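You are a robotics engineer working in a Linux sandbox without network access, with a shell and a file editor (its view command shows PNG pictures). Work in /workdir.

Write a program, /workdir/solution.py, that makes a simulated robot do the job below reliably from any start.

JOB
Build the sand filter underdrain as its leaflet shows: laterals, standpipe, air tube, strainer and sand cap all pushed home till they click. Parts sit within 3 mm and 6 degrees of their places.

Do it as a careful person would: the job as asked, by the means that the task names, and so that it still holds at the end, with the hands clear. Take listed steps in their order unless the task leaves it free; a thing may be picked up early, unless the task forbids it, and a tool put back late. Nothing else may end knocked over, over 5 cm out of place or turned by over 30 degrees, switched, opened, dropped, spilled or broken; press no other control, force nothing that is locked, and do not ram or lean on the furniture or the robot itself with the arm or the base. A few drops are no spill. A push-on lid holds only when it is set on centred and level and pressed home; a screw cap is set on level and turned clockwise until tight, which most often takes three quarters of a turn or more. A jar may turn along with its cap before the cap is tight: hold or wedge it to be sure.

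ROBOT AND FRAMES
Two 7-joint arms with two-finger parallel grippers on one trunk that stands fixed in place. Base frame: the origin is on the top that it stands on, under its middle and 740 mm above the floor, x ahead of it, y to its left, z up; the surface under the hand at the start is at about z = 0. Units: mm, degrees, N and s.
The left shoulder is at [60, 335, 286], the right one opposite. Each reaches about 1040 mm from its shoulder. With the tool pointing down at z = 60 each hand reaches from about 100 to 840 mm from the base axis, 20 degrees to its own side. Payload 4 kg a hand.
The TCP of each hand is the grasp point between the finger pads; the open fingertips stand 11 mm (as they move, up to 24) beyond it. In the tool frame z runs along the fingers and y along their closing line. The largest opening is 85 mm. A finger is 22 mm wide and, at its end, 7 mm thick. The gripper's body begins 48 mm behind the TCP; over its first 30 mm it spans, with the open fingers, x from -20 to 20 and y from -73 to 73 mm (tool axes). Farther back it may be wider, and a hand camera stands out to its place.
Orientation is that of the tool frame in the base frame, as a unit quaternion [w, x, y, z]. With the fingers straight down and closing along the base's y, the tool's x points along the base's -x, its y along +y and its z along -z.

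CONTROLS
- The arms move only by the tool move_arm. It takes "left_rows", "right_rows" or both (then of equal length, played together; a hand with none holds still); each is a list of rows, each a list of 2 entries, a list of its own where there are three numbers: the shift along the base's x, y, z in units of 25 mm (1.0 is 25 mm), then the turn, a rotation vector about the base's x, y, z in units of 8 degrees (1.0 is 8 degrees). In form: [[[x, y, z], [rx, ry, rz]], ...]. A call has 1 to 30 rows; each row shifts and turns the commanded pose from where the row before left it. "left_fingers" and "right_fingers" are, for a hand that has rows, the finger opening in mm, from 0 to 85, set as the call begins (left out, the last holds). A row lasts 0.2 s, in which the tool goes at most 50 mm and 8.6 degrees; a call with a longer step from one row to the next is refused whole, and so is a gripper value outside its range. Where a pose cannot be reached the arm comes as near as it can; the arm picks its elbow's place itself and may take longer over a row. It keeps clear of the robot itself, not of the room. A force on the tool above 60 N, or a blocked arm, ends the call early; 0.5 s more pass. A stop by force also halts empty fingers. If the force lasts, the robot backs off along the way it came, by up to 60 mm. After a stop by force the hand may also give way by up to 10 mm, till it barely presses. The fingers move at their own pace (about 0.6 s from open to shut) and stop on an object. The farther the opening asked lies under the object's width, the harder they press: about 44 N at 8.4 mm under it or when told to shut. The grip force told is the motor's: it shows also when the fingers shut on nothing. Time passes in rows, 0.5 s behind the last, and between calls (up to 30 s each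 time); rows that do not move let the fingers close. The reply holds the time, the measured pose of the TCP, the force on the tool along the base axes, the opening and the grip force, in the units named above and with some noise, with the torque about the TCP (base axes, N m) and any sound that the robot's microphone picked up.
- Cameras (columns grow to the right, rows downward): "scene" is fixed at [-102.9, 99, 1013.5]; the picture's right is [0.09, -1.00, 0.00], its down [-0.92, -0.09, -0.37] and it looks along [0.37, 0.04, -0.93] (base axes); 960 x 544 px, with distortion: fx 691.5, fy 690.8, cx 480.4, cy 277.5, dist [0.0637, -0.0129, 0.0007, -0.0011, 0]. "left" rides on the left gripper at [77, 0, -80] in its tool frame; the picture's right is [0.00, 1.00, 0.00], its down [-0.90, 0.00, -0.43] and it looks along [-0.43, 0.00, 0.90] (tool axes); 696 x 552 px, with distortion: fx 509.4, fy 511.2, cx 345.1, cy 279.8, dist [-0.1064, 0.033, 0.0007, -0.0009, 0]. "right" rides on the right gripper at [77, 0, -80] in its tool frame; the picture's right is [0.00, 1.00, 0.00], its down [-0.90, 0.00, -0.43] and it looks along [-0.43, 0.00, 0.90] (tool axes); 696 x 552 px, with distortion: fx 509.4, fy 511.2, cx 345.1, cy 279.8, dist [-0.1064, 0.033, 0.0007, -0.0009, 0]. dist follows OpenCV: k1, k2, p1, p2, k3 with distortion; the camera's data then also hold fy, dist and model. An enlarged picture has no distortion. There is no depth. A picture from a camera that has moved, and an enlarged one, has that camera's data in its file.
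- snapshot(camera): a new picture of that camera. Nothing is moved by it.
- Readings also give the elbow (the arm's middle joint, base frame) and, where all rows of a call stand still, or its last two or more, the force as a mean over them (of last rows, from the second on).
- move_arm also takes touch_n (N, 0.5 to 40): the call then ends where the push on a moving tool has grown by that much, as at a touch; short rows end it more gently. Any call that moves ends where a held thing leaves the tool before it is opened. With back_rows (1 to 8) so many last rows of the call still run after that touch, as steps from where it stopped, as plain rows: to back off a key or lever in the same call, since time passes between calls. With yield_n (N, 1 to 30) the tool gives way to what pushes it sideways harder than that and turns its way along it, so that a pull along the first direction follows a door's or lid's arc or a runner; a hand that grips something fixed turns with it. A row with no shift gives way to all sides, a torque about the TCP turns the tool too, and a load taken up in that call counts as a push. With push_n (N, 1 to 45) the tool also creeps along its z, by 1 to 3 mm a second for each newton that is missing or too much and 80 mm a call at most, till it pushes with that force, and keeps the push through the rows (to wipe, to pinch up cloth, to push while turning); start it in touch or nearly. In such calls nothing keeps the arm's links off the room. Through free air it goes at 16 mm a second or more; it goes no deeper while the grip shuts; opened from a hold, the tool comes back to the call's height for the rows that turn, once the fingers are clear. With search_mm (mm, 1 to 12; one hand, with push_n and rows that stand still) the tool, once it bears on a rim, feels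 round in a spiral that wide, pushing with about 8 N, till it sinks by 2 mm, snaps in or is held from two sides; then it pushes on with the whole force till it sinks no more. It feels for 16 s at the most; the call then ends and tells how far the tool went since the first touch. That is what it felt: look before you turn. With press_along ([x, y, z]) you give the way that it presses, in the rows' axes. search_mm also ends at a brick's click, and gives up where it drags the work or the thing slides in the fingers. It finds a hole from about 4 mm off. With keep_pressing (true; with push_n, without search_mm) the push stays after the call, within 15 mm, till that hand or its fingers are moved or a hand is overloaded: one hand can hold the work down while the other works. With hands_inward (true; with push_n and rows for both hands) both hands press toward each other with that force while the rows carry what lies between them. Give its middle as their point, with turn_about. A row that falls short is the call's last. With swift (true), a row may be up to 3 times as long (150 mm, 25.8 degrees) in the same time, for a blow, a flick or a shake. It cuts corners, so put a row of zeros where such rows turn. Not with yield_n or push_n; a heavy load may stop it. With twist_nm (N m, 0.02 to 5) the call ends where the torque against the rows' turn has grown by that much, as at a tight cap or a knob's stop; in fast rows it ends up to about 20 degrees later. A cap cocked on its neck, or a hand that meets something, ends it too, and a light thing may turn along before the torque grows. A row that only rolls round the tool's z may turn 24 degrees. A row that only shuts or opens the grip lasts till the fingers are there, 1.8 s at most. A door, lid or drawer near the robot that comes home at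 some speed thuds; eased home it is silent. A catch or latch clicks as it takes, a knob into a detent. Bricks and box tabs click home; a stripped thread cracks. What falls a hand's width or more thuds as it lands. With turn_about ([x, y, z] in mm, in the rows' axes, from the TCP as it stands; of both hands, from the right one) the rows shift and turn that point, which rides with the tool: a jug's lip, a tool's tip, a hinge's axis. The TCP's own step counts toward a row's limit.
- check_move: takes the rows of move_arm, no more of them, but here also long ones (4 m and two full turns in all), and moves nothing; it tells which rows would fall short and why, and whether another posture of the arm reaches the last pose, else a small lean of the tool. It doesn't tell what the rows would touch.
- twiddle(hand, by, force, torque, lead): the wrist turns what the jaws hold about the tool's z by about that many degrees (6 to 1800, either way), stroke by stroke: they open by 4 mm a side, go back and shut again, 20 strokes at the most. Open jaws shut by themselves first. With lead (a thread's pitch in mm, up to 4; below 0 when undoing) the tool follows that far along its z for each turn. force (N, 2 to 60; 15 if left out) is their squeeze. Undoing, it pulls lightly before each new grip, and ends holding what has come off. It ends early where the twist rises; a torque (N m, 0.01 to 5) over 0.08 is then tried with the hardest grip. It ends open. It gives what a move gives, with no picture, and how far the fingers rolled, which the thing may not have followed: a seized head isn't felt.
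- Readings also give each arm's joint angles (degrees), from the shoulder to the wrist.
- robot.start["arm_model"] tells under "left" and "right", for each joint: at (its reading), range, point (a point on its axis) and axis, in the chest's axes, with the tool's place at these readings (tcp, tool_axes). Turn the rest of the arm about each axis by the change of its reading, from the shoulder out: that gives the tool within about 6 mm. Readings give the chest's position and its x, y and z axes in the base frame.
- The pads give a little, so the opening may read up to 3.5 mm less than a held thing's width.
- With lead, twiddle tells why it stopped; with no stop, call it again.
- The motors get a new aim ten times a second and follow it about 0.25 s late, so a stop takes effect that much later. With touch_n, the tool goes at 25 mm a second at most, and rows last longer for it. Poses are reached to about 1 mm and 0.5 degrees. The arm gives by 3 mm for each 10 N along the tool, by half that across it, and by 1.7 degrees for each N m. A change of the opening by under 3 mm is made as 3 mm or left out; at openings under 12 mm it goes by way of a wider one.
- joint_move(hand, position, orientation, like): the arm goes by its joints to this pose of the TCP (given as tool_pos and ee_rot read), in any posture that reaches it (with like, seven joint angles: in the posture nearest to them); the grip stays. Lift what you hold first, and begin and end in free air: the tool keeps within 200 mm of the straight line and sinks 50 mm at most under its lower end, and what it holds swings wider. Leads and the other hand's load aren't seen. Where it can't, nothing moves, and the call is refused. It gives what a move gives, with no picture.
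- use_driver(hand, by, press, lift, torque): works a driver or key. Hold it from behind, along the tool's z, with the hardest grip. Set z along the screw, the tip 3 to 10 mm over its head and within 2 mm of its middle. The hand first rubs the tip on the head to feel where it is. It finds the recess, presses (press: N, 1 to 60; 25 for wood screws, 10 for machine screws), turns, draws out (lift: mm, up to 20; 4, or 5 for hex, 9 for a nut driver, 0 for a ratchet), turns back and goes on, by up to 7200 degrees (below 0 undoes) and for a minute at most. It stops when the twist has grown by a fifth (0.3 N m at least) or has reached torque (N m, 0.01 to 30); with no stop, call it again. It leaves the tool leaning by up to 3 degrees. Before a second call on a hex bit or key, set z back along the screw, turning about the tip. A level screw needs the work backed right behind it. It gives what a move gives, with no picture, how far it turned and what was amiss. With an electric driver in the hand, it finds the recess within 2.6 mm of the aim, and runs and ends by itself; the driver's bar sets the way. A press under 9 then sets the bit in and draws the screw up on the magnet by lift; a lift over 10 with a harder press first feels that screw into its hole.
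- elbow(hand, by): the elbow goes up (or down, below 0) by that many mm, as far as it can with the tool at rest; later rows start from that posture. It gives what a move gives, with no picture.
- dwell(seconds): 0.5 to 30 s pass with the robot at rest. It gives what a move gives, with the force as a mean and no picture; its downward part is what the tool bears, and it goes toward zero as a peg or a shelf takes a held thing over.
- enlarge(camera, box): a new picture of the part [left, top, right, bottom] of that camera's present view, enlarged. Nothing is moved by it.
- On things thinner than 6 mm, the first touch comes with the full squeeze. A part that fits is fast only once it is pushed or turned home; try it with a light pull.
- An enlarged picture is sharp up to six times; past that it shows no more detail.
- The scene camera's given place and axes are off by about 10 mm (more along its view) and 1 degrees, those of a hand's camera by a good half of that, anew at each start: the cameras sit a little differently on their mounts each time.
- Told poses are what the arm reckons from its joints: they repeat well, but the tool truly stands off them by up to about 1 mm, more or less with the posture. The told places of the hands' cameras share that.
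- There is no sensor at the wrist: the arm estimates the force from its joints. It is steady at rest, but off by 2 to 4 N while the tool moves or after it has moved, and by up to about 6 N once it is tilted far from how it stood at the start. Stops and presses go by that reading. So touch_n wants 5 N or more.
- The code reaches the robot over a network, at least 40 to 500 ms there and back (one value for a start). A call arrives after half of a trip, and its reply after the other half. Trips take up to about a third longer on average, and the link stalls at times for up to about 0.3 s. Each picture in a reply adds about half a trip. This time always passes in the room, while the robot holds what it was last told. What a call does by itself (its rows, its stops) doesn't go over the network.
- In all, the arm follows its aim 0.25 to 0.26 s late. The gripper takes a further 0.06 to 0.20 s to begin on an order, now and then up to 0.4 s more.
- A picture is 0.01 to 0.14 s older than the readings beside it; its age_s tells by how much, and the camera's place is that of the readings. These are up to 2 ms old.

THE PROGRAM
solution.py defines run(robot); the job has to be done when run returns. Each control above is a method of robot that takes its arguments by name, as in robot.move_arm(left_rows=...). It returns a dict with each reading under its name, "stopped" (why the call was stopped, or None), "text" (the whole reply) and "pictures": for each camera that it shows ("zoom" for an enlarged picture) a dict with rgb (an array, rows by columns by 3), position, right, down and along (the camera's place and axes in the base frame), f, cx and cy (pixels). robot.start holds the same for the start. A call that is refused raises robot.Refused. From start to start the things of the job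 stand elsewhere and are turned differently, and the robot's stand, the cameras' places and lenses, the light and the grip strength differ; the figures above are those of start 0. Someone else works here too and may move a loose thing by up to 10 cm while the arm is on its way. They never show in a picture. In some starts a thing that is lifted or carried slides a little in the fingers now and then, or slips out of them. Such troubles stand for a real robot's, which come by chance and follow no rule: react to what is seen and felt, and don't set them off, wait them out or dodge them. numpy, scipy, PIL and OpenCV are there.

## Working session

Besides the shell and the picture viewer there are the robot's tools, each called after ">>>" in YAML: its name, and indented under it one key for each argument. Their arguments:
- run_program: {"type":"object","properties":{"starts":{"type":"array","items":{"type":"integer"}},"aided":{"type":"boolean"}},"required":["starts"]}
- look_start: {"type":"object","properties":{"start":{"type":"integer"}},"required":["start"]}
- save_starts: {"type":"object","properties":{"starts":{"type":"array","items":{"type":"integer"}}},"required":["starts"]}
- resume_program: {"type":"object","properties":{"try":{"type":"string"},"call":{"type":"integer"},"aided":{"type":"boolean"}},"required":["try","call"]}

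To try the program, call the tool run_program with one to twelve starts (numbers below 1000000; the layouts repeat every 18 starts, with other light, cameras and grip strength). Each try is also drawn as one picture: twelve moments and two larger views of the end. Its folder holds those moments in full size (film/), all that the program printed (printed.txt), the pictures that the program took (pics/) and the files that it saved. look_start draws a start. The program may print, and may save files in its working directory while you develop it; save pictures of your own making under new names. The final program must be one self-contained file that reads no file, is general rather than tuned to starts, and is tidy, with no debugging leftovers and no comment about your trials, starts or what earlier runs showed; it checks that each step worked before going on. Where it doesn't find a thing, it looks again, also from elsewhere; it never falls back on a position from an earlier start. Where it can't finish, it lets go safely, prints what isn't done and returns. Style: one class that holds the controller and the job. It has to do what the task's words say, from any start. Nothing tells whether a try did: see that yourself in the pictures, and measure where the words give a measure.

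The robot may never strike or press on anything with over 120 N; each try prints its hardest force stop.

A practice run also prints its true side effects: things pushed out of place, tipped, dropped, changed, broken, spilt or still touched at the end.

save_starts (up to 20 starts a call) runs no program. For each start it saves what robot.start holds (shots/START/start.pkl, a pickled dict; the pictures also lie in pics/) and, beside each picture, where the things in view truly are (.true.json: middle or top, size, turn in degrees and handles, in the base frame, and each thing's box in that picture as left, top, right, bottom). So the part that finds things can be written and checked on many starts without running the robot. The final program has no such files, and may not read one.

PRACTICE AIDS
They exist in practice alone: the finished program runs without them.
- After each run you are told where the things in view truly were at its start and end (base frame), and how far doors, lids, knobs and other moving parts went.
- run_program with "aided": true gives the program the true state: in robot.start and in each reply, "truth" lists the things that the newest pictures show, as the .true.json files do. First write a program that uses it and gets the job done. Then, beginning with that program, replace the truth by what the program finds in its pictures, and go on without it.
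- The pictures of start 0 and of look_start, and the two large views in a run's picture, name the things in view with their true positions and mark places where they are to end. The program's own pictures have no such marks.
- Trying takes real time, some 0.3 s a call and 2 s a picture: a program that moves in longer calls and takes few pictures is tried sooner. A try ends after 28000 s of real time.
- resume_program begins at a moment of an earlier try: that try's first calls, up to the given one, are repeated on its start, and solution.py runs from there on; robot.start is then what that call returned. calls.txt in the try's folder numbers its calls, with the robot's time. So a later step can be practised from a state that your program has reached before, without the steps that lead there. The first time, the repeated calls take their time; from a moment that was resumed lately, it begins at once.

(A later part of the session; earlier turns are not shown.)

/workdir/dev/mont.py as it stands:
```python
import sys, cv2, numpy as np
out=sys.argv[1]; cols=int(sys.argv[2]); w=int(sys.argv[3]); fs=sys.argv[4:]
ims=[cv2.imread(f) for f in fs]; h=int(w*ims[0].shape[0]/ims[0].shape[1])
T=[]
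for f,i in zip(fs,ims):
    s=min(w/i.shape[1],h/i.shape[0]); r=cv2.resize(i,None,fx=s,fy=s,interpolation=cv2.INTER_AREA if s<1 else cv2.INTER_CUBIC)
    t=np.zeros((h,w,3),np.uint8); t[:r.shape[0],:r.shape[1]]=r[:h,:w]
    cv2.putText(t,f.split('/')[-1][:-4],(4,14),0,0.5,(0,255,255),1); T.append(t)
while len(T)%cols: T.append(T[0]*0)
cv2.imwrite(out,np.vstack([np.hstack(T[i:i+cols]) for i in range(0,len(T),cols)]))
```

View /workdir/pics/a.png

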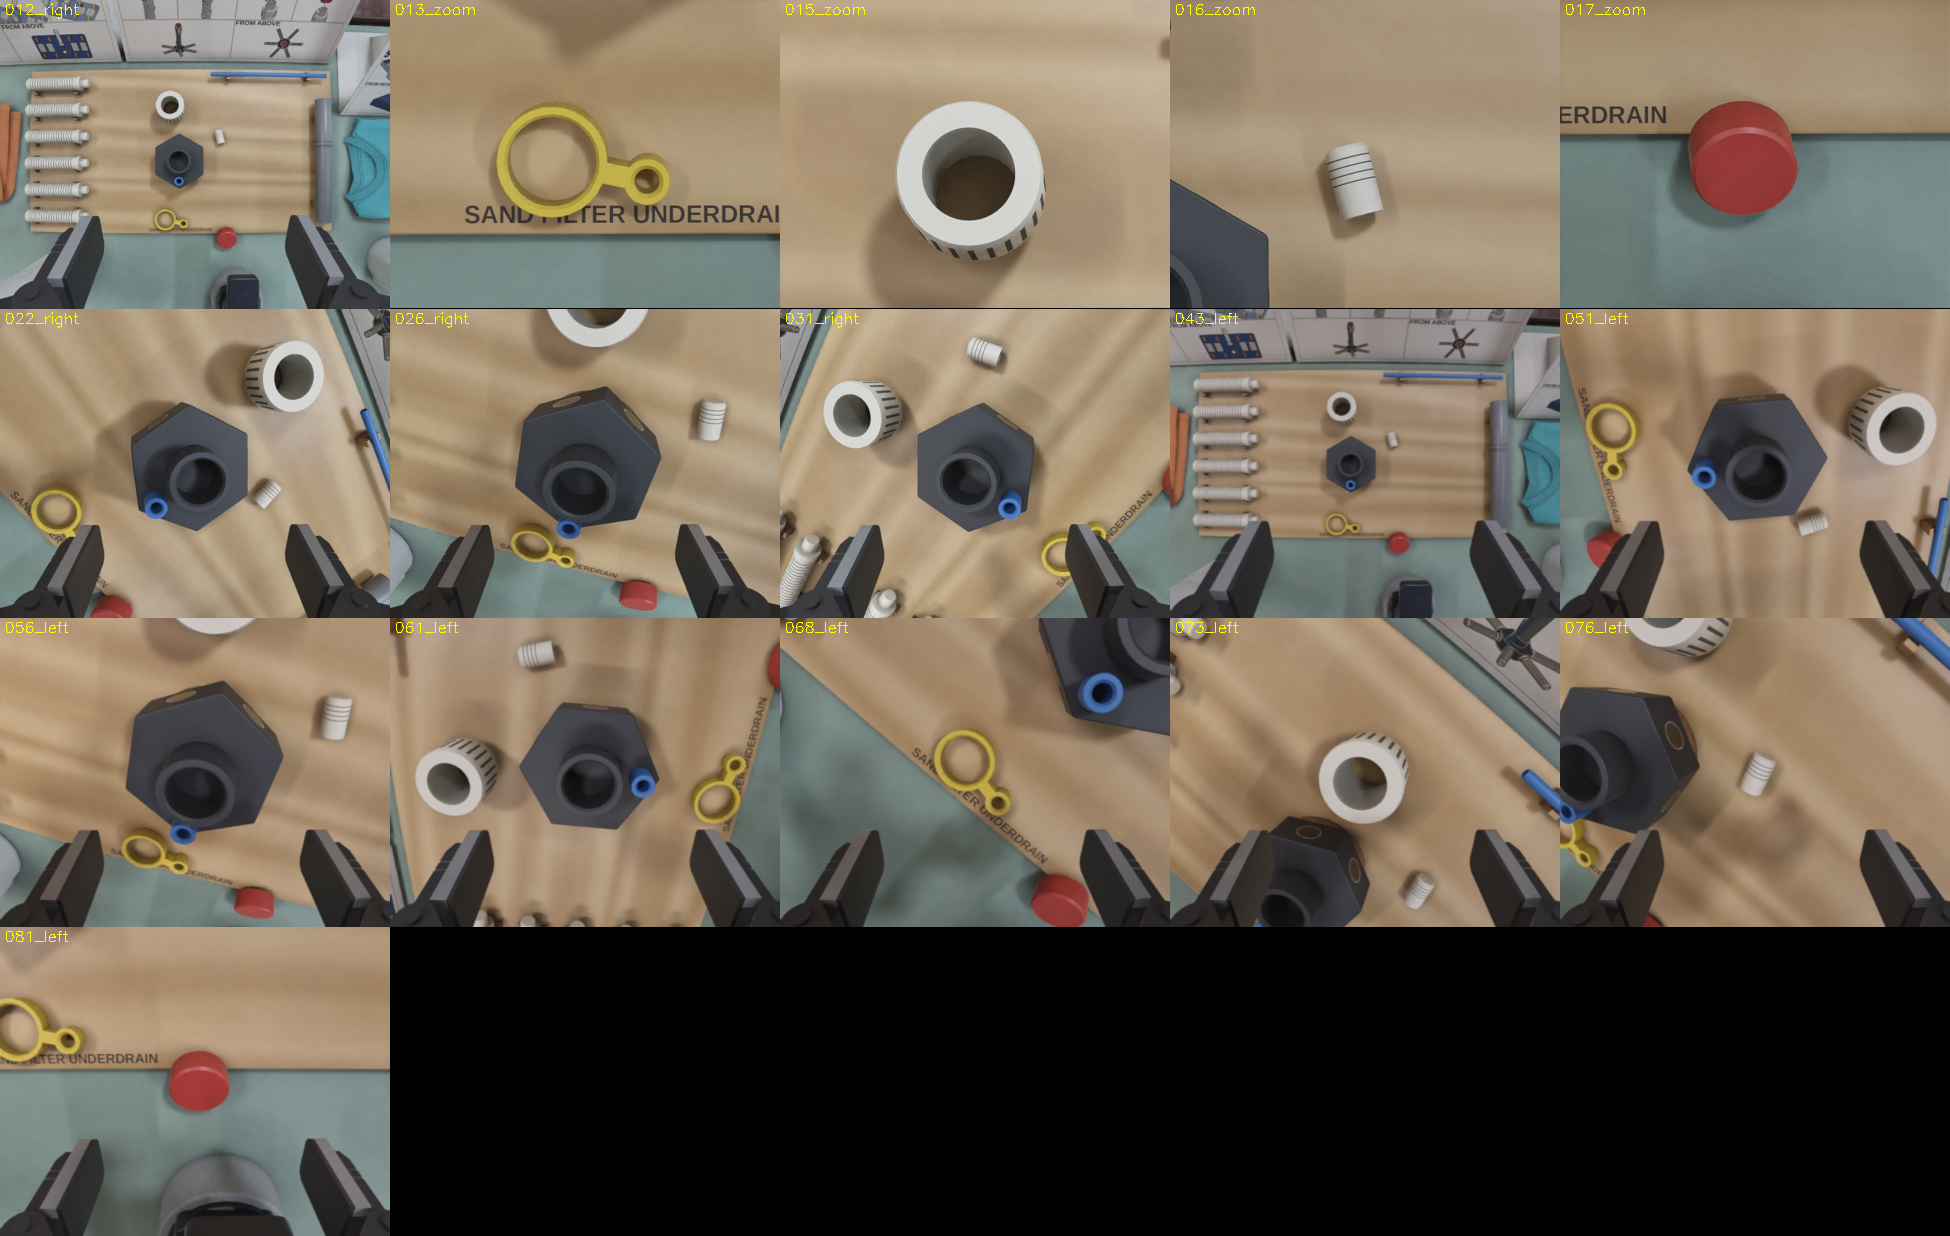

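>>> run_program:
  starts: [36,37,38,39,41,43,10,47,14,52,53,49]
  aided: true

```text
start 36: the program ran to its end; ended at 114 s after 61 calls; force stops 0; side effects: none; picture: runs/015_start36/film.png
truly, at the start (base frame, mm): tube brace middle [208.0, 89.0, 15.0], turned -62.0 degrees; diffuser basket middle [434.0, -24.0, 34.0], turned 149.0 degrees; slotted lateral middle [212.0, 352.0, 27.0], turned 0.0 degrees; slotted lateral middle [264.0, 352.0, 27.0], turned 0.0 degrees; slotted lateral middle [316.0, 352.0, 27.0], turned 0.0 degrees; slotted lateral middle [368.0, 352.0, 27.0], turned 0.0 degrees; slotted lateral middle [420.0, 352.0, 27.0], turned 0.0 degrees; slotted lateral middle [472.0, 352.0, 27.0], turned 0.0 degrees; grey standpipe middle [320.0, -172.0, 31.0], turned -90.0 degrees; air tube middle [489.0, -66.0, 27.0], turned 180.0 degrees; air strainer middle [484.0, 167.0, 17.0], turned -103.0 degrees; sand cap middle [213.0, 190.0, 18.0], turned -81.0 degrees; vacuum head leaflet middle [619.0, 440.0, 133.0], turned -90.0 degrees; underdrain hub middle [320.0, 110.0, 44.0], turned -90.0 degrees; underdrain leaflet middle [619.0, 10.0, 133.0], turned -90.0 degrees; underdrain board middle [340.0, 110.0, 14.0], turned -90.0 degrees
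truly, at the end (base frame, mm): tube brace middle [208.0, 89.0, 15.0], turned -62.0 degrees; diffuser basket middle [434.0, -24.0, 34.0], turned 149.0 degrees; slotted lateral middle [212.0, 352.0, 27.0], turned 0.0 degrees; slotted lateral middle [264.0, 352.0, 27.0], turned 0.0 degrees; slotted lateral middle [316.0, 352.0, 27.0], turned 0.0 degrees; slotted lateral middle [368.0, 352.0, 27.0], turned 0.0 degrees; slotted lateral middle [420.0, 352.0, 27.0], turned 0.0 degrees; grey standpipe middle [320.0, -172.0, 31.0], turned -90.0 degrees; air tube middle [489.0, -66.0, 27.0], turned 180.0 degrees; sand cap middle [213.0, 190.0, 18.0], turned -81.0 degrees; underdrain hub middle [320.0, 110.0, 44.0], turned -90.0 degrees; underdrain board middle [340.0, 110.0, 14.0], turned -90.0 degrees; kit box leaflet middle [504.0, -410.0, 121.0], turned -90.0 degrees; underdrain leaflet middle [619.0, 10.0, 133.0], turned -90.0 degrees; teal swim shirt middle [304.0, -369.0, 11.0], its own corners (two of the hem, then the upper outer ends) [[280.0, -249.0, 13.0], [346.0, -251.0, 9.0], [374.0, -338.0, 9.0], [232.0, -336.0, 11.0]], the middle of its top edge [302.0, -244.0, 8.0], 27% lying open; silver electrode plate middle [165.0, -535.0, 71.0], turned -90.0 degrees
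truly, parts that move: kitchen scale tare button slides from 0 (shut) to 2 (open) mm: -0 at the start, -0 to -0 on the way, -0 at the end
right True [ 68.6  31.6  -1.2  95.7  18.3  48.  -24.1] 31.7 36
right True [ 52.9  35.7  -1.1  92.6  -9.8  50.  -34.1] 35.5 40
right True [  70.9   31.6    1.9   95.8   17.2   50.  -137.6] 43.9 94
left True [  44.2   18.    -1.2  117.2    7.6   47.3 -135.9] 71.7 120
left True [ 42.1  25.6  -0.3 112.    2.1  50.7 -57.1] 78.8 127
left True [ 37.5  13.5  -0.4 124.1  -4.4  37.6  50.9] 87.4 135
brace True [  67.8   28.2    2.1  116.2    7.    50.5 -108.2] 99.5 147
basket True [ 45.5  35.5  -0.7  92.7   5.4  48.1 -49.8] 104.7 153
strainer True [ 33.1  39.8   1.4  91.1  14.9  58.6 -78.2] 108.4 157
cap True [  57.4   20.2    0.1  131.4   12.3   42.8 -104.6] 113.7 164

start 37: the program ran to its end; ended at 103 s after 61 calls; force stops 0; side effects: none; picture: runs/015_start37/film.png
truly, at the start (base frame, mm): tube brace middle [452.0, -2.0, 15.0], turned 3.0 degrees; diffuser basket middle [197.0, -20.0, 34.0], turned -77.0 degrees; slotted lateral middle [212.0, 302.0, 27.0], turned 0.0 degrees; slotted lateral middle [264.0, 302.0, 27.0], turned 0.0 degrees; slotted lateral middle [316.0, 302.0, 27.0], turned 0.0 degrees; slotted lateral middle [368.0, 302.0, 27.0], turned 0.0 degrees; slotted lateral middle [420.0, 302.0, 27.0], turned 0.0 degrees; slotted lateral middle [472.0, 302.0, 27.0], turned 0.0 degrees; grey standpipe middle [320.0, -222.0, 31.0], turned -90.0 degrees; air tube middle [489.0, -116.0, 27.0], turned 180.0 degrees; air strainer middle [318.0, -154.0, 17.0], turned -168.0 degrees; sand cap middle [205.0, 158.0, 18.0], turned 143.0 degrees; underdrain leaflet middle [619.0, -40.0, 133.0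], turned -90.0 degrees; vacuum head leaflet middle [619.0, 390.0, 133.0], turned -90.0 degrees; underdrain hub middle [320.0, 60.0, 44.0], turned -90.0 degrees; underdrain board middle [340.0, 60.0, 14.0], turned -90.0 degrees
truly, at the end (base frame, mm): tube brace middle [452.0, -2.0, 15.0], turned 3.0 degrees; diffuser basket middle [197.0, -20.0, 34.0], turned -77.0 degrees; slotted lateral middle [212.0, 302.0, 27.0], turned 0.0 degrees; slotted lateral middle [264.0, 302.0, 27.0], turned 0.0 degrees; slotted lateral middle [472.0, 302.0, 27.0], turned 0.0 degrees; grey standpipe middle [320.0, -222.0, 31.0], turned -90.0 degrees; air tube middle [489.0, -116.0, 27.0], turned 180.0 degrees; air strainer middle [318.0, -154.0, 17.0], turned -168.0 degrees; sand cap middle [205.0, 158.0, 18.0], turned 143.0 degrees; underdrain hub middle [320.0, 60.0, 44.0], turned -90.0 degrees; underdrain board middle [340.0, 60.0, 14.0], turned -90.0 degrees; kit box leaflet middle [504.0, -460.0, 121.0], turned -90.0 degrees; teal swim shirt middle [304.0, -419.0, 11.0], its own corners (two of the hem, then the upper outer ends) [[280.0, -299.0, 13.0], [346.0, -301.0, 9.0], [374.0, -388.0, 9.0], [232.0, -386.0, 11.0]], the middle of its top edge [302.0, -294.0, 8.0], 27% lying open; underdrain leaflet middle [619.0, -40.0, 133.0], turned -90.0 degrees; silver electrode plate middle [165.0, -585.0, 71.0], turned -90.0 degrees
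right True [ 66.1  26.5  -1.6 105.5  20.2  43.  -24.4] 31.4 75
right True [ 48.8  31.5  -1.8 100.8  -9.6  46.6 -30.6] 35.2 79
right True [  64.7   29.9    1.5   97.4   11.1   53.3 -141.6] 44.0 88
left True [  49.7   21.9   -0.9  111.1    7.3   50.1 -140.9] 71.3 114
left True [ 46.9  29.1   0.  105.4   0.8  53.8 -60.7] 78.4 122
left True [ 58.2  15.3  -0.5 124.2  21.7  33.7 -18.7] 82.7 127
brace True [ 43.3  36.9   1.2  94.5   4.2  44.5 -45.5] 86.4 131
basket True [  73.5   35.3    1.4   96.4    4.5   63.5 -111.7] 92.8 139
strainer True [ 64.9  41.6   0.2  84.2   5.9  52.1 -68.6] 97.2 144
cap True [  62.    22.     0.5  127.8   10.5   44.5 -107. ] 103.0 152

start 38: the program ran to its end; ended at 99 s after 61 calls; force stops 0; side effects: none; picture: runs/015_start38/film.png
truly, at the start (base frame, mm): tube brace middle [163.0, -125.0, 15.0], turned 69.0 degrees; diffuser basket middle [144.0, 11.0, 34.0], turned -167.0 degrees; slotted lateral middle [162.0, 302.0, 27.0], turned 0.0 degrees; slotted lateral middle [214.0, 302.0, 27.0], turned 0.0 degrees; slotted lateral middle [266.0, 302.0, 27.0], turned 0.0 degrees; slotted lateral middle [318.0, 302.0, 27.0], turned 0.0 degrees; slotted lateral middle [370.0, 302.0, 27.0], turned 0.0 degrees; slotted lateral middle [422.0, 302.0, 27.0], turned 0.0 degrees; grey standpipe middle [270.0, -222.0, 31.0], turned -90.0 degrees; air tube middle [439.0, -116.0, 27.0], turned 180.0 degrees; air strainer middle [98.0, 80.0, 8.0], turned 135.0 degrees; sand cap middle [391.0, -145.0, 18.0], turned 54.0 degrees; vacuum head leaflet middle [569.0, 390.0, 133.0], turned -90.0 degrees; underdrain leaflet middle [569.0, -40.0, 133.0], turned -90.0 degrees; underdrain hub middle [270.0, 60.0, 44.0], turned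 -90.0 degrees; underdrain board middle [290.0, 60.0, 14.0], turned -90.0 degrees
truly, at the end (base frame, mm): tube brace middle [163.0, -125.0, 15.0], turned 69.0 degrees; diffuser basket middle [144.0, 11.0, 34.0], turned -167.0 degrees; slotted lateral middle [162.0, 302.0, 27.0], turned 0.0 degrees; slotted lateral middle [214.0, 302.0, 27.0], turned 0.0 degrees; slotted lateral middle [266.0, 302.0, 27.0], turned 0.0 degrees; slotted lateral middle [318.0, 302.0, 27.0], turned 0.0 degrees; slotted lateral middle [370.0, 302.0, 27.0], turned 0.0 degrees; slotted lateral middle [422.0, 302.0, 27.0], turned 0.0 degrees; grey standpipe middle [270.0, -222.0, 31.0], turned -90.0 degrees; air tube middle [439.0, -116.0, 27.0], turned 180.0 degrees; air strainer middle [98.0, 80.0, 8.0], turned 135.0 degrees; sand cap middle [391.0, -145.0, 18.0], turned 54.0 degrees; underdrain leaflet middle [569.0, -40.0, 133.0], turned -90.0 degrees; underdrain hub middle [270.0, 60.0, 44.0], turned -90.0 degrees; underdrain board middle [290.0, 60.0, 14.0], turned -90.0 degrees; teal swim shirt middle [254.0, -419.0, 11.0], its own corners (two of the hem, then the upper outer ends) [[230.0, -299.0, 13.0], [296.0, -301.0, 9.0], [324.0, -388.0, 9.0], [182.0, -386.0, 11.0]], the middle of its top edge [252.0, -294.0, 8.0], 27% lying open
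right True [ 73.2  24.7  -0.8 108.6  20.6  43.2 -31. ] 30.2 78
right True [ 59.2  31.6   0.7  99.9  -5.3  51.  -55.2] 33.6 82
right True [  71.    27.8    2.1  101.3   10.8   52.5 -147.2] 41.3 90
left True [  55.8   18.6   -0.7  116.2    6.2   48.6 -146. ] 68.8 117
left True [ 51.7  25.8  -0.4 111.6  -0.2  50.7 -65.1] 75.8 124
left True [ 64.1  13.   -3.2 127.7  23.6  34.9 -28.6] 79.8 129
brace True [ 81.3  33.9   0.4 100.6   7.2  44.6 -85.9] 84.8 134
basket True [  78.9   31.     1.3  105.1    3.1   59.6 -116.7] 88.3 139
strainer True [  83.4   27.2    0.5  120.6    2.4   48.2 -121.9] 92.0 144
cap True [ 57.8  44.5   0.2  77.8   5.5  54.9 -60.7] 98.8 152

start 39: the program ran to its end; ended at 95 s after 59 calls; force stops 0; side effects: none; picture: runs/015_start39/film.png
truly, at the start (base frame, mm): tube brace middle [414.0, -52.0, 15.0], turned -17.0 degrees; diffuser basket middle [257.0, -147.0, 34.0], turned 69.0 degrees; slotted lateral middle [212.0, 302.0, 27.0], turned 0.0 degrees; slotted lateral middle [264.0, 302.0, 27.0], turned 0.0 degrees; slotted lateral middle [316.0, 302.0, 27.0], turned 0.0 degrees; slotted lateral middle [368.0, 302.0, 27.0], turned 0.0 degrees; slotted lateral middle [420.0, 302.0, 27.0], turned 0.0 degrees; slotted lateral middle [472.0, 302.0, 27.0], turned 0.0 degrees; grey standpipe middle [320.0, -222.0, 31.0], turned -90.0 degrees; air tube middle [489.0, -116.0, 27.0], turned 180.0 degrees; air strainer middle [184.0, 95.0, 17.0], turned -140.0 degrees; sand cap middle [232.0, -64.0, 18.0], turned 40.0 degrees; underdrain hub middle [320.0, 60.0, 44.0], turned -90.0 degrees; vacuum head leaflet middle [619.0, 390.0, 133.0], turned -90.0 degrees; underdrain board middle [340.0, 60.0, 14.0], turned -90.0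 degrees; underdrain leaflet middle [619.0, -40.0, 133.0], turned -90.0 degrees
truly, at the end (base frame, mm): tube brace middle [414.0, -52.0, 15.0], turned -17.0 degrees; diffuser basket middle [257.0, -147.0, 34.0], turned 69.0 degrees; slotted lateral middle [264.0, 302.0, 27.0], turned 0.0 degrees; slotted lateral middle [316.0, 302.0, 27.0], turned 0.0 degrees; slotted lateral middle [368.0, 302.0, 27.0], turned 0.0 degrees; slotted lateral middle [420.0, 302.0, 27.0], turned 0.0 degrees; slotted lateral middle [472.0, 302.0, 27.0], turned 0.0 degrees; grey standpipe middle [320.0, -222.0, 31.0], turned -90.0 degrees; air tube middle [489.0, -116.0, 27.0], turned 180.0 degrees; air strainer middle [184.0, 95.0, 17.0], turned -140.0 degrees; sand cap middle [232.0, -64.0, 18.0], turned 40.0 degrees; underdrain hub middle [320.0, 60.0, 44.0], turned -90.0 degrees; underdrain board middle [340.0, 60.0, 14.0], turned -90.0 degrees; kit box leaflet middle [504.0, -460.0, 121.0], turned -90.0 degrees; teal swim shirt middle [304.0, -419.0, 11.0], its own corners (two of the hem, then the upper outer ends) [[280.0, -299.0, 13.0], [346.0, -301.0, 9.0], [374.0, -388.0, 9.0], [232.0, -386.0, 11.0]], the middle of its top edge [302.0, -294.0, 8.0], 27% lying open; underdrain leaflet middle [619.0, -40.0, 133.0], turned -90.0 degrees
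right True [ 65.8  26.5  -2.  105.4  20.4  43.2 -24.6] 30.2 35
right True [ 49.7  31.7  -0.3 100.4 -10.8  47.  -29.3] 33.7 38
right True [  64.2   29.7    1.2   97.9   10.9   52.7 -141.2] 42.1 46
left True [  48.6   21.8   -2.1  110.9    7.5   50.1 -140.9] 68.5 118
left True [ 46.7  29.   -0.5 105.6   1.1  53.5 -61.4] 75.3 124
left True [ 57.7  15.3  -1.2 124.3  21.8  33.7 -18.8] 79.4 129
brace True [ 49.7  37.9   0.   92.3   5.5  46.3 -53.4] 83.9 134
basket True [ 71.5  36.9   1.1  90.    5.5  51.3 -74. ] 86.9 137
strainer True [  69.7   26.5    0.8  118.9    6.9   49.6 -111.1] 90.7 141
cap True [ 70.3  29.5  -0.3 108.5   8.4  40.2 -77. ] 94.5 146

start 41: the program ran to its end; ended at 106 s after 62 calls; force stops 0; side effects: none; picture: runs/015_start41/film.png
truly, at the start (base frame, mm): tube brace middle [136.0, 70.0, 15.0], turned 112.0 degrees; diffuser basket middle [136.0, -8.0, 34.0], turned 103.0 degrees; slotted lateral middle [162.0, 302.0, 27.0], turned 0.0 degrees; slotted lateral middle [214.0, 302.0, 27.0], turned 0.0 degrees; slotted lateral middle [266.0, 302.0, 27.0], turned 0.0 degrees; slotted lateral middle [318.0, 302.0, 27.0], turned 0.0 degrees; slotted lateral middle [370.0, 302.0, 27.0], turned 0.0 degrees; slotted lateral middle [422.0, 302.0, 27.0], turned 0.0 degrees; grey standpipe middle [270.0, -222.0, 31.0], turned -90.0 degrees; air tube middle [439.0, -116.0, 27.0], turned 180.0 degrees; air strainer middle [167.0, 138.0, 17.0], turned -153.0 degrees; sand cap middle [242.0, -129.0, 18.0], turned 66.0 degrees; underdrain leaflet middle [569.0, -40.0, 133.0], turned -90.0 degrees; underdrain hub middle [270.0, 60.0, 44.0], turned -90.0 degrees; underdrain board middle [290.0, 60.0, 14.0], turned -90.0 degrees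; vacuum head leaflet middle [569.0, 390.0, 133.0], turned -90.0 degrees
truly, at the end (base frame, mm): tube brace middle [136.0, 70.0, 15.0], turned 112.0 degrees; diffuser basket middle [136.0, -8.0, 34.0], turned 103.0 degrees; slotted lateral middle [214.0, 302.0, 27.0], turned 0.0 degrees; slotted lateral middle [266.0, 302.0, 27.0], turned 0.0 degrees; slotted lateral middle [318.0, 302.0, 27.0], turned 0.0 degrees; slotted lateral middle [370.0, 302.0, 27.0], turned 0.0 degrees; slotted lateral middle [422.0, 302.0, 27.0], turned 0.0 degrees; grey standpipe middle [270.0, -222.0, 31.0], turned -90.0 degrees; air tube middle [439.0, -116.0, 27.0], turned 180.0 degrees; air strainer middle [167.0, 138.0, 17.0], turned -153.0 degrees; sand cap middle [242.0, -129.0, 18.0], turned 66.0 degrees; underdrain hub middle [270.0, 60.0, 44.0], turned -90.0 degrees; underdrain board middle [290.0, 60.0, 14.0], turned -90.0 degrees; teal swim shirt middle [254.0, -419.0, 11.0], its own corners (two of the hem, then the upper outer ends) [[230.0, -299.0, 13.0], [296.0, -301.0, 9.0], [324.0, -388.0, 9.0], [182.0, -386.0, 11.0]], the middle of its top edge [252.0, -294.0, 8.0], 27% lying open; kit box leaflet middle [454.0, -460.0, 121.0], turned -90.0 degrees; underdrain leaflet middle [569.0, -40.0, 133.0], turned -90.0 degrees
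right True [ 72.3  24.7  -1.4 108.2  20.3  43.6 -30.5] 30.5 78
right True [ 58.   31.6  -0.5  99.7  -4.8  51.3 -55.1] 33.8 81
right True [  70.5   27.3    1.7  102.    10.7   51.9 -146.9] 41.3 89
left True [  56.8   18.7    0.2  116.1    6.    48.7 -146. ] 68.5 117
left True [ 52.3  25.8  -0.1 111.6  -0.4  51.2 -65.3] 75.4 126
left True [ 51.   13.4   0.5 124.1  -3.   37.1  37.1] 83.3 135
brace True [  78.5   27.7    1.   117.2    3.6   50.8 -117.3] 94.6 147
basket True [ 81.2  20.3  -2.1 121.5  10.   38.1 -90.9] 98.0 152
strainer True [  70.4   22.6    0.8  127.     7.2   45.8 -112.5] 101.1 156
cap True [ 72.3  36.    0.3  95.6   6.9  47.  -76.8] 105.9 161

start 43: the program ran to its end; ended at 119 s after 62 calls; force stops 0; side effects: none; picture: runs/015_start43/film.png
truly, at the start (base frame, mm): tube brace middle [207.0, -7.0, 15.0], turned -159.0 degrees; diffuser basket middle [156.0, 115.0, 34.0], turned -153.0 degrees; slotted lateral middle [162.0, 352.0, 27.0], turned 0.0 degrees; slotted lateral middle [214.0, 352.0, 27.0], turned 0.0 degrees; slotted lateral middle [266.0, 352.0, 27.0], turned 0.0 degrees; slotted lateral middle [318.0, 352.0, 27.0], turned 0.0 degrees; slotted lateral middle [370.0, 352.0, 27.0], turned 0.0 degrees; slotted lateral middle [422.0, 352.0, 27.0], turned 0.0 degrees; grey standpipe middle [270.0, -172.0, 31.0], turned -90.0 degrees; air tube middle [439.0, -66.0, 27.0], turned 180.0 degrees; air strainer middle [356.0, 108.0, 17.0], turned -152.0 degrees; sand cap middle [368.0, 24.0, 18.0], turned -35.0 degrees; vacuum head leaflet middle [569.0, 440.0, 133.0], turned -90.0 degrees; underdrain leaflet middle [569.0, 10.0, 133.0], turned -90.0 degrees; underdrain hub middle [270.0, 110.0, 44.0],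 turned -90.0 degrees; underdrain board middle [290.0, 110.0, 14.0], turned -90.0 degrees
truly, at the end (base frame, mm): tube brace middle [207.0, -7.0, 15.0], turned -159.0 degrees; diffuser basket middle [156.0, 115.0, 34.0], turned -153.0 degrees; slotted lateral middle [162.0, 352.0, 27.0], turned 0.0 degrees; slotted lateral middle [214.0, 352.0, 27.0], turned 0.0 degrees; slotted lateral middle [266.0, 352.0, 27.0], turned 0.0 degrees; grey standpipe middle [270.0, -172.0, 31.0], turned -90.0 degrees; air tube middle [439.0, -66.0, 27.0], turned 180.0 degrees; air strainer middle [356.0, 108.0, 17.0], turned -152.0 degrees; sand cap middle [368.0, 24.0, 18.0], turned -35.0 degrees; underdrain hub middle [270.0, 110.0, 44.0], turned -90.0 degrees; underdrain board middle [290.0, 110.0, 14.0], turned -90.0 degrees; underdrain leaflet middle [569.0, 10.0, 133.0], turned -90.0 degrees; kit box leaflet middle [454.0, -410.0, 121.0], turned -90.0 degrees; teal swim shirt middle [254.0, -369.0, 11.0], its own corners (two of the hem, then the upper outer ends) [[230.0, -249.0, 13.0], [296.0, -251.0, 9.0], [324.0, -338.0, 9.0], [182.0, -336.0, 11.0]], the middle of its top edge [252.0, -244.0, 8.0], 27% lying open
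right True [ 74.9  29.7  -0.9  99.6  19.3  47.5 -31.1] 33.6 80
right True [ 58.   32.6  -1.   98.4 -10.   46.8 -39.1] 38.0 86
right True [  77.2   30.2    2.2   98.5   17.2   50.2 -143.8] 47.1 95
left True [  50.8   14.    -1.2  123.4    7.6   45.6 -142.8] 77.2 124
left True [ 46.9  21.9  -0.5 118.7   1.2  47.5 -61.6] 85.1 133
left True [ 42.    9.5  -2.3 129.7  -3.2  35.6  43.6] 94.2 142
brace True [ 71.   24.1   0.1 120.1   9.   34.5 -78.1] 105.2 154
basket True [  73.5   21.6    0.9  122.9    6.    51.1 -113.9] 109.8 159
strainer True [ 48.2  33.6   1.  104.1  12.7  54.8 -93. ] 114.7 166
cap True [ 53.1  40.7   0.4  88.8  10.5  63.7 -95.7] 118.1 170

start 10: the program ran to its end; ended at 123 s after 61 calls; force stops 0; side effects: none; picture: runs/015_start10/film.png
truly, at the start (base frame, mm): tube brace middle [171.0, 81.0, 14.0], turned -154.0 degrees; diffuser basket middle [238.0, -4.0, 34.0], turned 106.0 degrees; slotted lateral middle [212.0, 352.0, 27.0], turned 0.0 degrees; slotted lateral middle [264.0, 352.0, 27.0], turned 0.0 degrees; slotted lateral middle [316.0, 352.0, 27.0], turned 0.0 degrees; slotted lateral middle [368.0, 352.0, 27.0], turned 0.0 degrees; slotted lateral middle [420.0, 352.0, 27.0], turned 0.0 degrees; slotted lateral middle [472.0, 352.0, 27.0], turned 0.0 degrees; grey standpipe middle [320.0, -172.0, 31.0], turned -90.0 degrees; air tube middle [489.0, -66.0, 27.0], turned 180.0 degrees; air strainer middle [490.0, 254.0, 17.0], turned 91.0 degrees; sand cap middle [441.0, -32.0, 18.0], turned -161.0 degrees; orange swim shorts middle [360.0, 623.0, 9.0], its own corners (two of the hem, then the upper outer ends) [[422.0, 441.0, 4.0], [436.0, 461.0, 13.0], [514.0, 575.0, 2.0], [514.0, 564.0, 14.0]],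 the middle of its top edge [518.0, 754.0, 17.0], 33% lying open; vacuum head leaflet middle [619.0, 440.0, 133.0], turned -90.0 degrees; underdrain hub middle [320.0, 110.0, 44.0], turned -90.0 degrees; underdrain leaflet middle [619.0, 10.0, 133.0], turned -90.0 degrees
truly, at the end (base frame, mm): tube brace middle [171.0, 81.0, 14.0], turned -154.0 degrees; diffuser basket middle [238.0, -4.0, 34.0], turned 106.0 degrees; slotted lateral middle [212.0, 352.0, 27.0], turned 0.0 degrees; slotted lateral middle [264.0, 352.0, 27.0], turned 0.0 degrees; slotted lateral middle [316.0, 352.0, 27.0], turned 0.0 degrees; slotted lateral middle [368.0, 352.0, 27.0], turned 0.0 degrees; slotted lateral middle [420.0, 352.0, 27.0], turned 0.0 degrees; slotted lateral middle [472.0, 352.0, 27.0], turned 0.0 degrees; grey standpipe middle [320.0, -172.0, 31.0], turned -90.0 degrees; air tube middle [489.0, -66.0, 27.0], turned 180.0 degrees; air strainer middle [490.0, 254.0, 17.0], turned 91.0 degrees; sand cap middle [441.0, -32.0, 18.0], turned -161.0 degrees; underdrain leaflet middle [619.0, 10.0, 133.0], turned -90.0 degrees; underdrain hub middle [320.0, 110.0, 44.0], turned -90.0 degrees; underdrain board middle [340.0, 110.0, 14.0], turned -90.0 degrees; kit box leaflet middle [504.0, -410.0, 121.0], turned -90.0 degrees
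right True [ 68.8  31.4  -0.6  96.2  17.9  47.4 -23.6] 33.4 37
right True [ 53.   35.5  -0.8  92.9  -9.8  49.7 -34.1] 37.8 41
right True [  70.1   31.6    1.1   95.9   17.3   49.8 -137.5] 47.0 96
left True [  45.2   18.    -0.4  117.2    7.5   47.6 -136.3] 77.6 125
left True [ 41.9  25.5  -0.2 112.1   1.8  50.7 -56.9] 85.6 133
left True [ 36.2  13.7  -1.4 124.   -4.3  37.5  51. ] 95.0 142
brace True [  73.5   27.5    1.7  117.7    5.6   50.1 -113.1] 108.3 155
basket True [  68.5   35.1    1.2   96.6    6.2   63.1 -108. ] 112.1 159
strainer True [ 23.9  36.    1.4  99.   17.7  52.5 -71.8] 118.1 166
cap True [ 46.4  37.9   0.2  91.8   5.7  46.6 -50.1] 122.3 171

start 47: the program ran to its end; ended at 114 s after 63 calls; force stops 0; side effects: none; picture: runs/015_start47/film.png
truly, at the start (base frame, mm): tube brace middle [233.0, -68.0, 15.0], turned -146.0 degrees; diffuser basket middle [289.0, -156.0, 34.0], turned 10.0 degrees; slotted lateral middle [316.0, 302.0, 27.0], turned 0.0 degrees; slotted lateral middle [368.0, 302.0, 27.0], turned 0.0 degrees; slotted lateral middle [420.0, 302.0, 27.0], turned 0.0 degrees; slotted lateral middle [472.0, 302.0, 27.0], turned 0.0 degrees; grey standpipe middle [320.0, -222.0, 31.0], turned -90.0 degrees; air tube middle [489.0, -116.0, 27.0], turned 180.0 degrees; air strainer middle [479.0, 209.0, 17.0], turned 53.0 degrees; sand cap middle [227.0, 39.0, 18.0], turned -117.0 degrees; underdrain hub middle [320.0, 60.0, 44.0], turned -90.0 degrees; vacuum head leaflet middle [619.0, 390.0, 133.0], turned -90.0 degrees; underdrain board middle [340.0, 60.0, 14.0], turned -90.0 degrees; underdrain leaflet middle [619.0, -40.0, 133.0], turned -90.0 degrees; orange swim shorts middle [360.0, 573.0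, 9.0], its own corners (two of the hem, then the upper outer ends) [[422.0, 391.0, 4.0], [436.0, 411.0, 13.0], [514.0, 525.0, 2.0], [514.0, 514.0, 14.0]], the middle of its top edge [518.0, 704.0, 17.0], 33% lying open
truly, at the end (base frame, mm): tube brace middle [233.0, -68.0, 15.0], turned -146.0 degrees; diffuser basket middle [289.0, -156.0, 34.0], turned 10.0 degrees; slotted lateral middle [212.0, 302.0, 27.0], turned 0.0 degrees; slotted lateral middle [264.0, 302.0, 27.0], turned 0.0 degrees; slotted lateral middle [316.0, 302.0, 27.0], turned 0.0 degrees; slotted lateral middle [368.0, 302.0, 27.0], turned 0.0 degrees; slotted lateral middle [420.0, 302.0, 27.0], turned 0.0 degrees; slotted lateral middle [472.0, 302.0, 27.0], turned 0.0 degrees; grey standpipe middle [320.0, -222.0, 31.0], turned -90.0 degrees; air tube middle [489.0, -116.0, 27.0], turned 180.0 degrees; air strainer middle [479.0, 209.0, 17.0], turned 53.0 degrees; sand cap middle [227.0, 39.0, 18.0], turned -117.0 degrees; underdrain hub middle [320.0, 60.0, 44.0], turned -90.0 degrees; underdrain board middle [340.0, 60.0, 14.0], turned -90.0 degrees; kit box leaflet middle [504.0, -460.0, 121.0], turned -90.0 degrees; underdrain leaflet middle [619.0, -40.0, 133.0], turned -90.0 degrees
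right True [ 66.6  26.4  -0.7 105.4  19.3  43.  -23.1] 33.6 81
right True [ 49.1  31.5  -0.8 100.5 -10.5  47.2 -29.1] 37.6 86
right True [  65.    29.6    2.    97.9   10.4   52.8 -140.9] 46.6 95
left True [  48.5   21.7   -2.4  111.2    7.4   50.  -141. ] 75.3 122
left True [ 46.6  28.9  -0.2 105.7   0.6  53.7 -60.5] 82.6 130
left True [ 41.6  17.3  -3.  118.2  -2.2  39.2  42.5] 91.2 139
brace True [ 70.9  30.1   0.7 108.2   7.2  40.  -75.7] 100.6 149
basket True [ 68.   38.9   0.3  85.9   5.9  53.3 -71.1] 103.9 153
strainer True [ 29.1  37.    1.3  96.9  16.5  55.  -75.9] 109.0 159
cap True [  66.9   32.4    0.4  106.4    7.2   56.2 -108.6] 114.0 165

start 14: the program ran to its end; ended at 108 s after 63 calls; force stops 0; side effects: none; picture: runs/015_start14/film.png
truly, at the start (base frame, mm): tube brace middle [399.0, 2.0, 15.0], turned 179.0 degrees; diffuser basket middle [67.0, 101.0, 25.0], turned -81.0 degrees; slotted lateral middle [162.0, 352.0, 27.0], turned 0.0 degrees; slotted lateral middle [214.0, 352.0, 27.0], turned 0.0 degrees; slotted lateral middle [266.0, 352.0, 27.0], turned 0.0 degrees; slotted lateral middle [318.0, 352.0, 27.0], turned 0.0 degrees; slotted lateral middle [370.0, 352.0, 27.0], turned 0.0 degrees; slotted lateral middle [422.0, 352.0, 27.0], turned 0.0 degrees; grey standpipe middle [270.0, -172.0, 31.0], turned -90.0 degrees; air tube middle [439.0, -66.0, 27.0], turned 180.0 degrees; air strainer middle [162.0, 183.0, 17.0], turned 106.0 degrees; sand cap middle [286.0, 14.0, 18.0], turned 8.0 degrees; underdrain leaflet middle [569.0, 10.0, 133.0], turned -90.0 degrees; underdrain hub middle [270.0, 110.0, 44.0], turned -90.0 degrees; underdrain board middle [290.0, 110.0, 14.0], turned -90.0 degrees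; vacuum head leaflet middle [569.0, 440.0, 133.0], turned -90.0 degrees
truly, at the end (base frame, mm): tube brace middle [399.0, 2.0, 15.0], turned 179.0 degrees; diffuser basket middle [67.0, 101.0, 25.0], turned -81.0 degrees; slotted lateral middle [162.0, 352.0, 27.0], turned 0.0 degrees; slotted lateral middle [214.0, 352.0, 27.0], turned 0.0 degrees; slotted lateral middle [266.0, 352.0, 27.0], turned 0.0 degrees; grey standpipe middle [270.0, -172.0, 31.0], turned -90.0 degrees; air tube middle [439.0, -66.0, 27.0], turned 180.0 degrees; air strainer middle [162.0, 183.0, 17.0], turned 106.0 degrees; sand cap middle [286.0, 14.0, 18.0], turned 8.0 degrees; underdrain hub middle [270.0, 110.0, 44.0], turned -90.0 degrees; underdrain board middle [290.0, 110.0, 14.0], turned -90.0 degrees; underdrain leaflet middle [569.0, 10.0, 133.0], turned -90.0 degrees; kit box leaflet middle [454.0, -410.0, 121.0], turned -90.0 degrees; teal swim shirt middle [254.0, -369.0, 11.0], its own corners (two of the hem, then the upper outer ends) [[230.0, -249.0, 13.0], [296.0, -251.0, 9.0], [324.0, -338.0, 9.0], [182.0, -336.0, 11.0]], the middle of its top edge [252.0, -244.0, 8.0], 27% lying open
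truly, parts that move: kitchen scale tare button slides from 0 (shut) to 2 (open) mm: -0 at the start, -0 to -0 on the way, -0 at the end
right True [ 75.   29.6  -0.5  99.6  19.   47.3 -30.4] 30.0 78
right True [ 58.1  32.6  -0.8  98.6  -9.9  46.4 -38.6] 33.5 82
right True [  76.8   30.     1.8   99.    17.4   50.  -143.5] 41.6 89
left True [  51.3   14.2   -0.4  123.1    6.9   45.9 -142.1] 68.2 116
left True [ 47.4  22.    0.  118.6   1.   47.9 -61.6] 75.1 125
left True [ 41.9   9.5  -2.2 129.6  -3.4  35.9  43.8] 83.1 133
brace True [ 31.3  30.5  -1.4 111.4 -25.1  31.7  25.3] 86.3 137
basket True [  75.6   33.4    0.9  112.4   -8.5   62.9 -144.5] 99.0 151
strainer True [  65.9   18.9   -1.6  134.5    9.8   42.2 -112.9] 102.6 156
cap True [ 58.1  25.   -0.4 117.6   8.6  34.8 -65.6] 107.7 162

start 52: the program ran to its end; ended at 107 s after 63 calls; force stops 0; side effects: none; picture: runs/015_start52/film.png
truly, at the start (base frame, mm): tube brace middle [133.0, 86.0, 15.0], turned 106.0 degrees; diffuser basket middle [404.0, 219.0, 34.0], turned 24.0 degrees; slotted lateral middle [162.0, 352.0, 27.0], turned 0.0 degrees; slotted lateral middle [214.0, 352.0, 27.0], turned 0.0 degrees; slotted lateral middle [266.0, 352.0, 27.0], turned 0.0 degrees; slotted lateral middle [318.0, 352.0, 27.0], turned 0.0 degrees; slotted lateral middle [370.0, 352.0, 27.0], turned 0.0 degrees; slotted lateral middle [422.0, 352.0, 27.0], turned 0.0 degrees; grey standpipe middle [270.0, -172.0, 31.0], turned -90.0 degrees; air tube middle [439.0, -66.0, 27.0], turned 180.0 degrees; air strainer middle [221.0, -46.0, 17.0], turned 164.0 degrees; sand cap middle [320.0, 20.0, 18.0], turned 55.0 degrees; underdrain leaflet middle [569.0, 10.0, 133.0], turned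 -90.0 degrees; vacuum head leaflet middle [569.0, 440.0, 133.0], turned -90.0 degrees; underdrain hub middle [270.0, 110.0, 44.0], turned -90.0 degrees; underdrain board middle [290.0, 110.0, 14.0], turned -90.0 degrees
truly, at the end (base frame, mm): tube brace middle [133.0, 86.0, 15.0], turned 106.0 degrees; diffuser basket middle [404.0, 219.0, 34.0], turned 24.0 degrees; slotted lateral middle [162.0, 352.0, 27.0], turned 0.0 degrees; slotted lateral middle [214.0, 352.0, 27.0], turned 0.0 degrees; slotted lateral middle [266.0, 352.0, 27.0], turned 0.0 degrees; slotted lateral middle [318.0, 352.0, 27.0], turned 0.0 degrees; slotted lateral middle [370.0, 352.0, 27.0], turned 0.0 degrees; slotted lateral middle [422.0, 352.0, 27.0], turned 0.0 degrees; grey standpipe middle [270.0, -172.0, 31.0], turned -90.0 degrees; air tube middle [439.0, -66.0, 27.0], turned 180.0 degrees; air strainer middle [221.0, -46.0, 17.0], turned 164.0 degrees; sand cap middle [320.0, 20.0, 18.0], turned 55.0 degrees; underdrain hub middle [270.0, 110.0, 44.0], turned -90.0 degrees; underdrain board middle [290.0, 110.0, 14.0], turned -90.0 degrees; underdrain leaflet middle [569.0, 10.0, 133.0], turned -90.0 degrees; kit box leaflet middle [454.0, -410.0, 121.0], turned -90.0 degrees
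right True [ 75.   29.8  -0.7  99.3  19.   47.6 -30.5] 29.9 35
right True [ 57.7  32.7  -1.3  98.2  -9.9  46.7 -38.7] 33.6 38
right True [  76.2   30.1    1.2   98.5   17.5   50.4 -143.5] 41.7 45
left True [  51.4   14.1    0.2  123.     6.5   45.8 -141.1] 68.1 118
left True [ 46.9  22.2  -0.4 118.2   0.8  48.1 -61.6] 75.0 125
left True [ 43.7   9.4  -0.7 129.9  -3.7  35.5  43.8] 83.0 133
brace True [  78.8   26.2    1.8  120.2    3.7   49.3 -117.1] 94.7 144
basket True [ 33.2  28.8   1.4 109.5  16.8  51.6 -80.7] 99.4 150
strainer True [ 71.   27.8   0.1 112.3   8.   38.4 -77.2] 104.0 155
cap True [ 53.3  26.4  -0.3 114.6   7.5  35.9 -59.5] 106.8 159

start 53: the program ran to its end; ended at 118 s after 62 calls; force stops 0; side effects: none; picture: runs/015_start53/film.png
truly, at the start (base frame, mm): tube brace middle [187.0, -3.0, 15.0], turned 109.0 degrees; diffuser basket middle [410.0, -121.0, 34.0], turned -94.0 degrees; slotted lateral middle [212.0, 302.0, 27.0], turned 0.0 degrees; slotted lateral middle [264.0, 302.0, 27.0], turned 0.0 degrees; slotted lateral middle [316.0, 302.0, 27.0], turned 0.0 degrees; slotted lateral middle [368.0, 302.0, 27.0], turned 0.0 degrees; slotted lateral middle [420.0, 302.0, 27.0], turned 0.0 degrees; slotted lateral middle [472.0, 302.0, 27.0], turned 0.0 degrees; grey standpipe middle [320.0, -222.0, 31.0], turned -90.0 degrees; air tube middle [489.0, -116.0, 27.0], turned -180.0 degrees; air strainer middle [255.0, -103.0, 17.0], turned -11.0 degrees; sand cap middle [167.0, -88.0, 16.0], turned -137.0 degrees; vacuum head leaflet middle [619.0, 390.0, 133.0], turned -90.0 degrees; underdrain hub middle [320.0, 60.0, 44.0], turned -90.0 degrees; underdrain board middle [340.0, 60.0, 14.0], turned -90.0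 degrees; underdrain leaflet middle [619.0, -40.0, 133.0], turned -90.0 degrees
truly, at the end (base frame, mm): tube brace middle [187.0, -3.0, 15.0], turned 109.0 degrees; diffuser basket middle [410.0, -121.0, 34.0], turned -94.0 degrees; slotted lateral middle [368.0, 302.0, 27.0], turned 0.0 degrees; slotted lateral middle [420.0, 302.0, 27.0], turned 0.0 degrees; slotted lateral middle [472.0, 302.0, 27.0], turned 0.0 degrees; grey standpipe middle [320.0, -222.0, 31.0], turned -90.0 degrees; air tube middle [489.0, -116.0, 27.0], turned -180.0 degrees; air strainer middle [255.0, -103.0, 17.0], turned -11.0 degrees; sand cap middle [167.0, -88.0, 16.0], turned -137.0 degrees; underdrain hub middle [320.0, 60.0, 44.0], turned -90.0 degrees; underdrain board middle [340.0, 60.0, 14.0], turned -90.0 degrees; kit box leaflet middle [504.0, -460.0, 121.0], turned -90.0 degrees; teal swim shirt middle [304.0, -419.0, 11.0], its own corners (two of the hem, then the upper outer ends) [[281.0, -299.0, 13.0], [346.0, -301.0, 9.0], [374.0, -388.0, 9.0], [232.0, -386.0, 11.0]], the middle of its top edge [302.0, -294.0, 8.0], 27% lying open; silver electrode plate middle [165.0, -585.0, 71.0], turned -90.0 degrees
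right True [ 65.7  26.6  -1.9 105.3  20.3  43.1 -24.4] 33.6 80
right True [ 48.6  31.5  -1.7 100.7  -9.9  46.7 -30. ] 37.8 85
right True [  64.9   29.6    1.7   97.9   11.    52.9 -141.6] 47.1 94
left True [  50.1   22.1   -0.7  110.6    7.1   50.5 -141. ] 77.9 124
left True [ 46.9  28.9  -0.5 105.6   1.2  53.7 -61.3] 85.7 132
left True [ 42.1  17.1  -2.6 118.7  -2.6  38.8  43.1] 94.5 141
brace True [ 74.3  23.2   0.1 122.    9.5  33.5 -81.9] 105.4 152
basket True [ 54.6  42.1  -0.9  79.5   6.6  55.3 -58.6] 110.9 159
strainer True [ 69.8  34.    0.3  99.9   7.5  44.5 -74.8] 114.5 163
cap True [ 80.7  30.5   0.8 107.3   7.9  41.6 -85.8] 117.8 167

start 49: the program ran to its end; ended at 117 s after 64 calls; force stops 0; side effects: none; picture: runs/015_start49/film.png
truly, at the start (base frame, mm): tube brace middle [198.0, -24.0, 15.0], turned -115.0 degrees; diffuser basket middle [381.0, 38.0, 34.0], turned 117.0 degrees; slotted lateral middle [162.0, 352.0, 27.0], turned 0.0 degrees; slotted lateral middle [214.0, 352.0, 27.0], turned 0.0 degrees; slotted lateral middle [266.0, 352.0, 27.0], turned 0.0 degrees; slotted lateral middle [318.0, 352.0, 27.0], turned 0.0 degrees; slotted lateral middle [370.0, 352.0, 27.0], turned 0.0 degrees; slotted lateral middle [422.0, 352.0, 27.0], turned 0.0 degrees; grey standpipe middle [270.0, -172.0, 31.0], turned -90.0 degrees; air tube middle [439.0, -66.0, 27.0], turned 180.0 degrees; air strainer middle [140.0, 155.0, 17.0], turned 150.0 degrees; sand cap middle [210.0, -111.0, 18.0], turned 85.0 degrees; vacuum head leaflet middle [569.0, 440.0, 133.0], turned -90.0 degrees; orange swim shorts middle [310.0, 623.0, 9.0], its own corners (two of the hem, then the upper outer ends) [[372.0, 441.0, 4.0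], [386.0, 461.0, 13.0], [464.0, 575.0, 2.0], [464.0, 564.0, 14.0]], the middle of its top edge [468.0, 754.0, 17.0], 33% lying open; underdrain leaflet middle [569.0, 10.0, 133.0], turned -90.0 degrees; underdrain hub middle [270.0, 110.0, 44.0], turned -90.0 degrees
truly, at the end (base frame, mm): tube brace middle [198.0, -24.0, 15.0], turned -115.0 degrees; diffuser basket middle [381.0, 38.0, 34.0], turned 117.0 degrees; slotted lateral middle [162.0, 352.0, 27.0], turned 0.0 degrees; slotted lateral middle [370.0, 352.0, 27.0], turned 0.0 degrees; slotted lateral middle [422.0, 352.0, 27.0], turned 0.0 degrees; grey standpipe middle [270.0, -172.0, 31.0], turned -90.0 degrees; air tube middle [439.0, -66.0, 27.0], turned 180.0 degrees; air strainer middle [140.0, 155.0, 17.0], turned 150.0 degrees; sand cap middle [210.0, -111.0, 18.0], turned 85.0 degrees; underdrain hub middle [270.0, 110.0, 44.0], turned -90.0 degrees; underdrain board middle [290.0, 110.0, 14.0], turned -90.0 degrees; teal swim shirt middle [254.0, -369.0, 11.0], its own corners (two of the hem, then the upper outer ends) [[230.0, -249.0, 13.0], [296.0, -251.0, 9.0], [324.0, -338.0, 9.0], [182.0, -336.0, 11.0]], the middle of its top edge [252.0, -244.0, 8.0], 27% lying open; kit box leaflet middle [454.0, -410.0, 121.0], turned -90.0 degrees; underdrain leaflet middle [569.0, 10.0, 133.0], turned -90.0 degrees; silver electrode plate middle [115.0, -535.0, 71.0], turned -90.0 degrees
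truly, parts that move: kitchen scale tare button slides from 0 (shut) to 2 (open) mm: -0 at the start, -0 to -0 on the way, -0 at the end
right True [ 74.2  29.8  -1.5  99.1  19.4  47.8 -30.5] 31.8 77
right True [ 57.5  32.7  -1.2  98.5  -9.9  46.4 -38.6] 35.8 81
right True [  76.5   30.     1.4   98.8   17.9   50.2 -144.2] 44.5 90
left True [  51.7   14.1    0.   123.     6.8   46.  -141.6] 73.0 118
left True [ 46.5  22.   -1.3 118.6   1.4  47.8 -62. ] 80.4 127
left True [ 41.9   9.4  -2.  130.   -3.8  35.3  44.6] 89.1 137
brace True [ 73.8  25.4   0.5 117.7   8.7  36.  -80. ] 99.7 148
basket True [ 45.1  27.1  -0.3 109.    6.4  40.4 -49.9] 104.6 154
strainer True [  74.2   20.3    0.9  131.5    6.2   43.8 -115.6] 111.2 162
cap True [ 75.3  33.2   0.  101.2   8.   44.4 -81. ] 116.6 167
```

```bash
cd /workdir; python3 dev/mont.py pics/a.png 4 480 $(for r in runs/015*; do ls $r/pics/*_right.png | grep -v 000_ | head -1; done)
```

```text
(no output)
```

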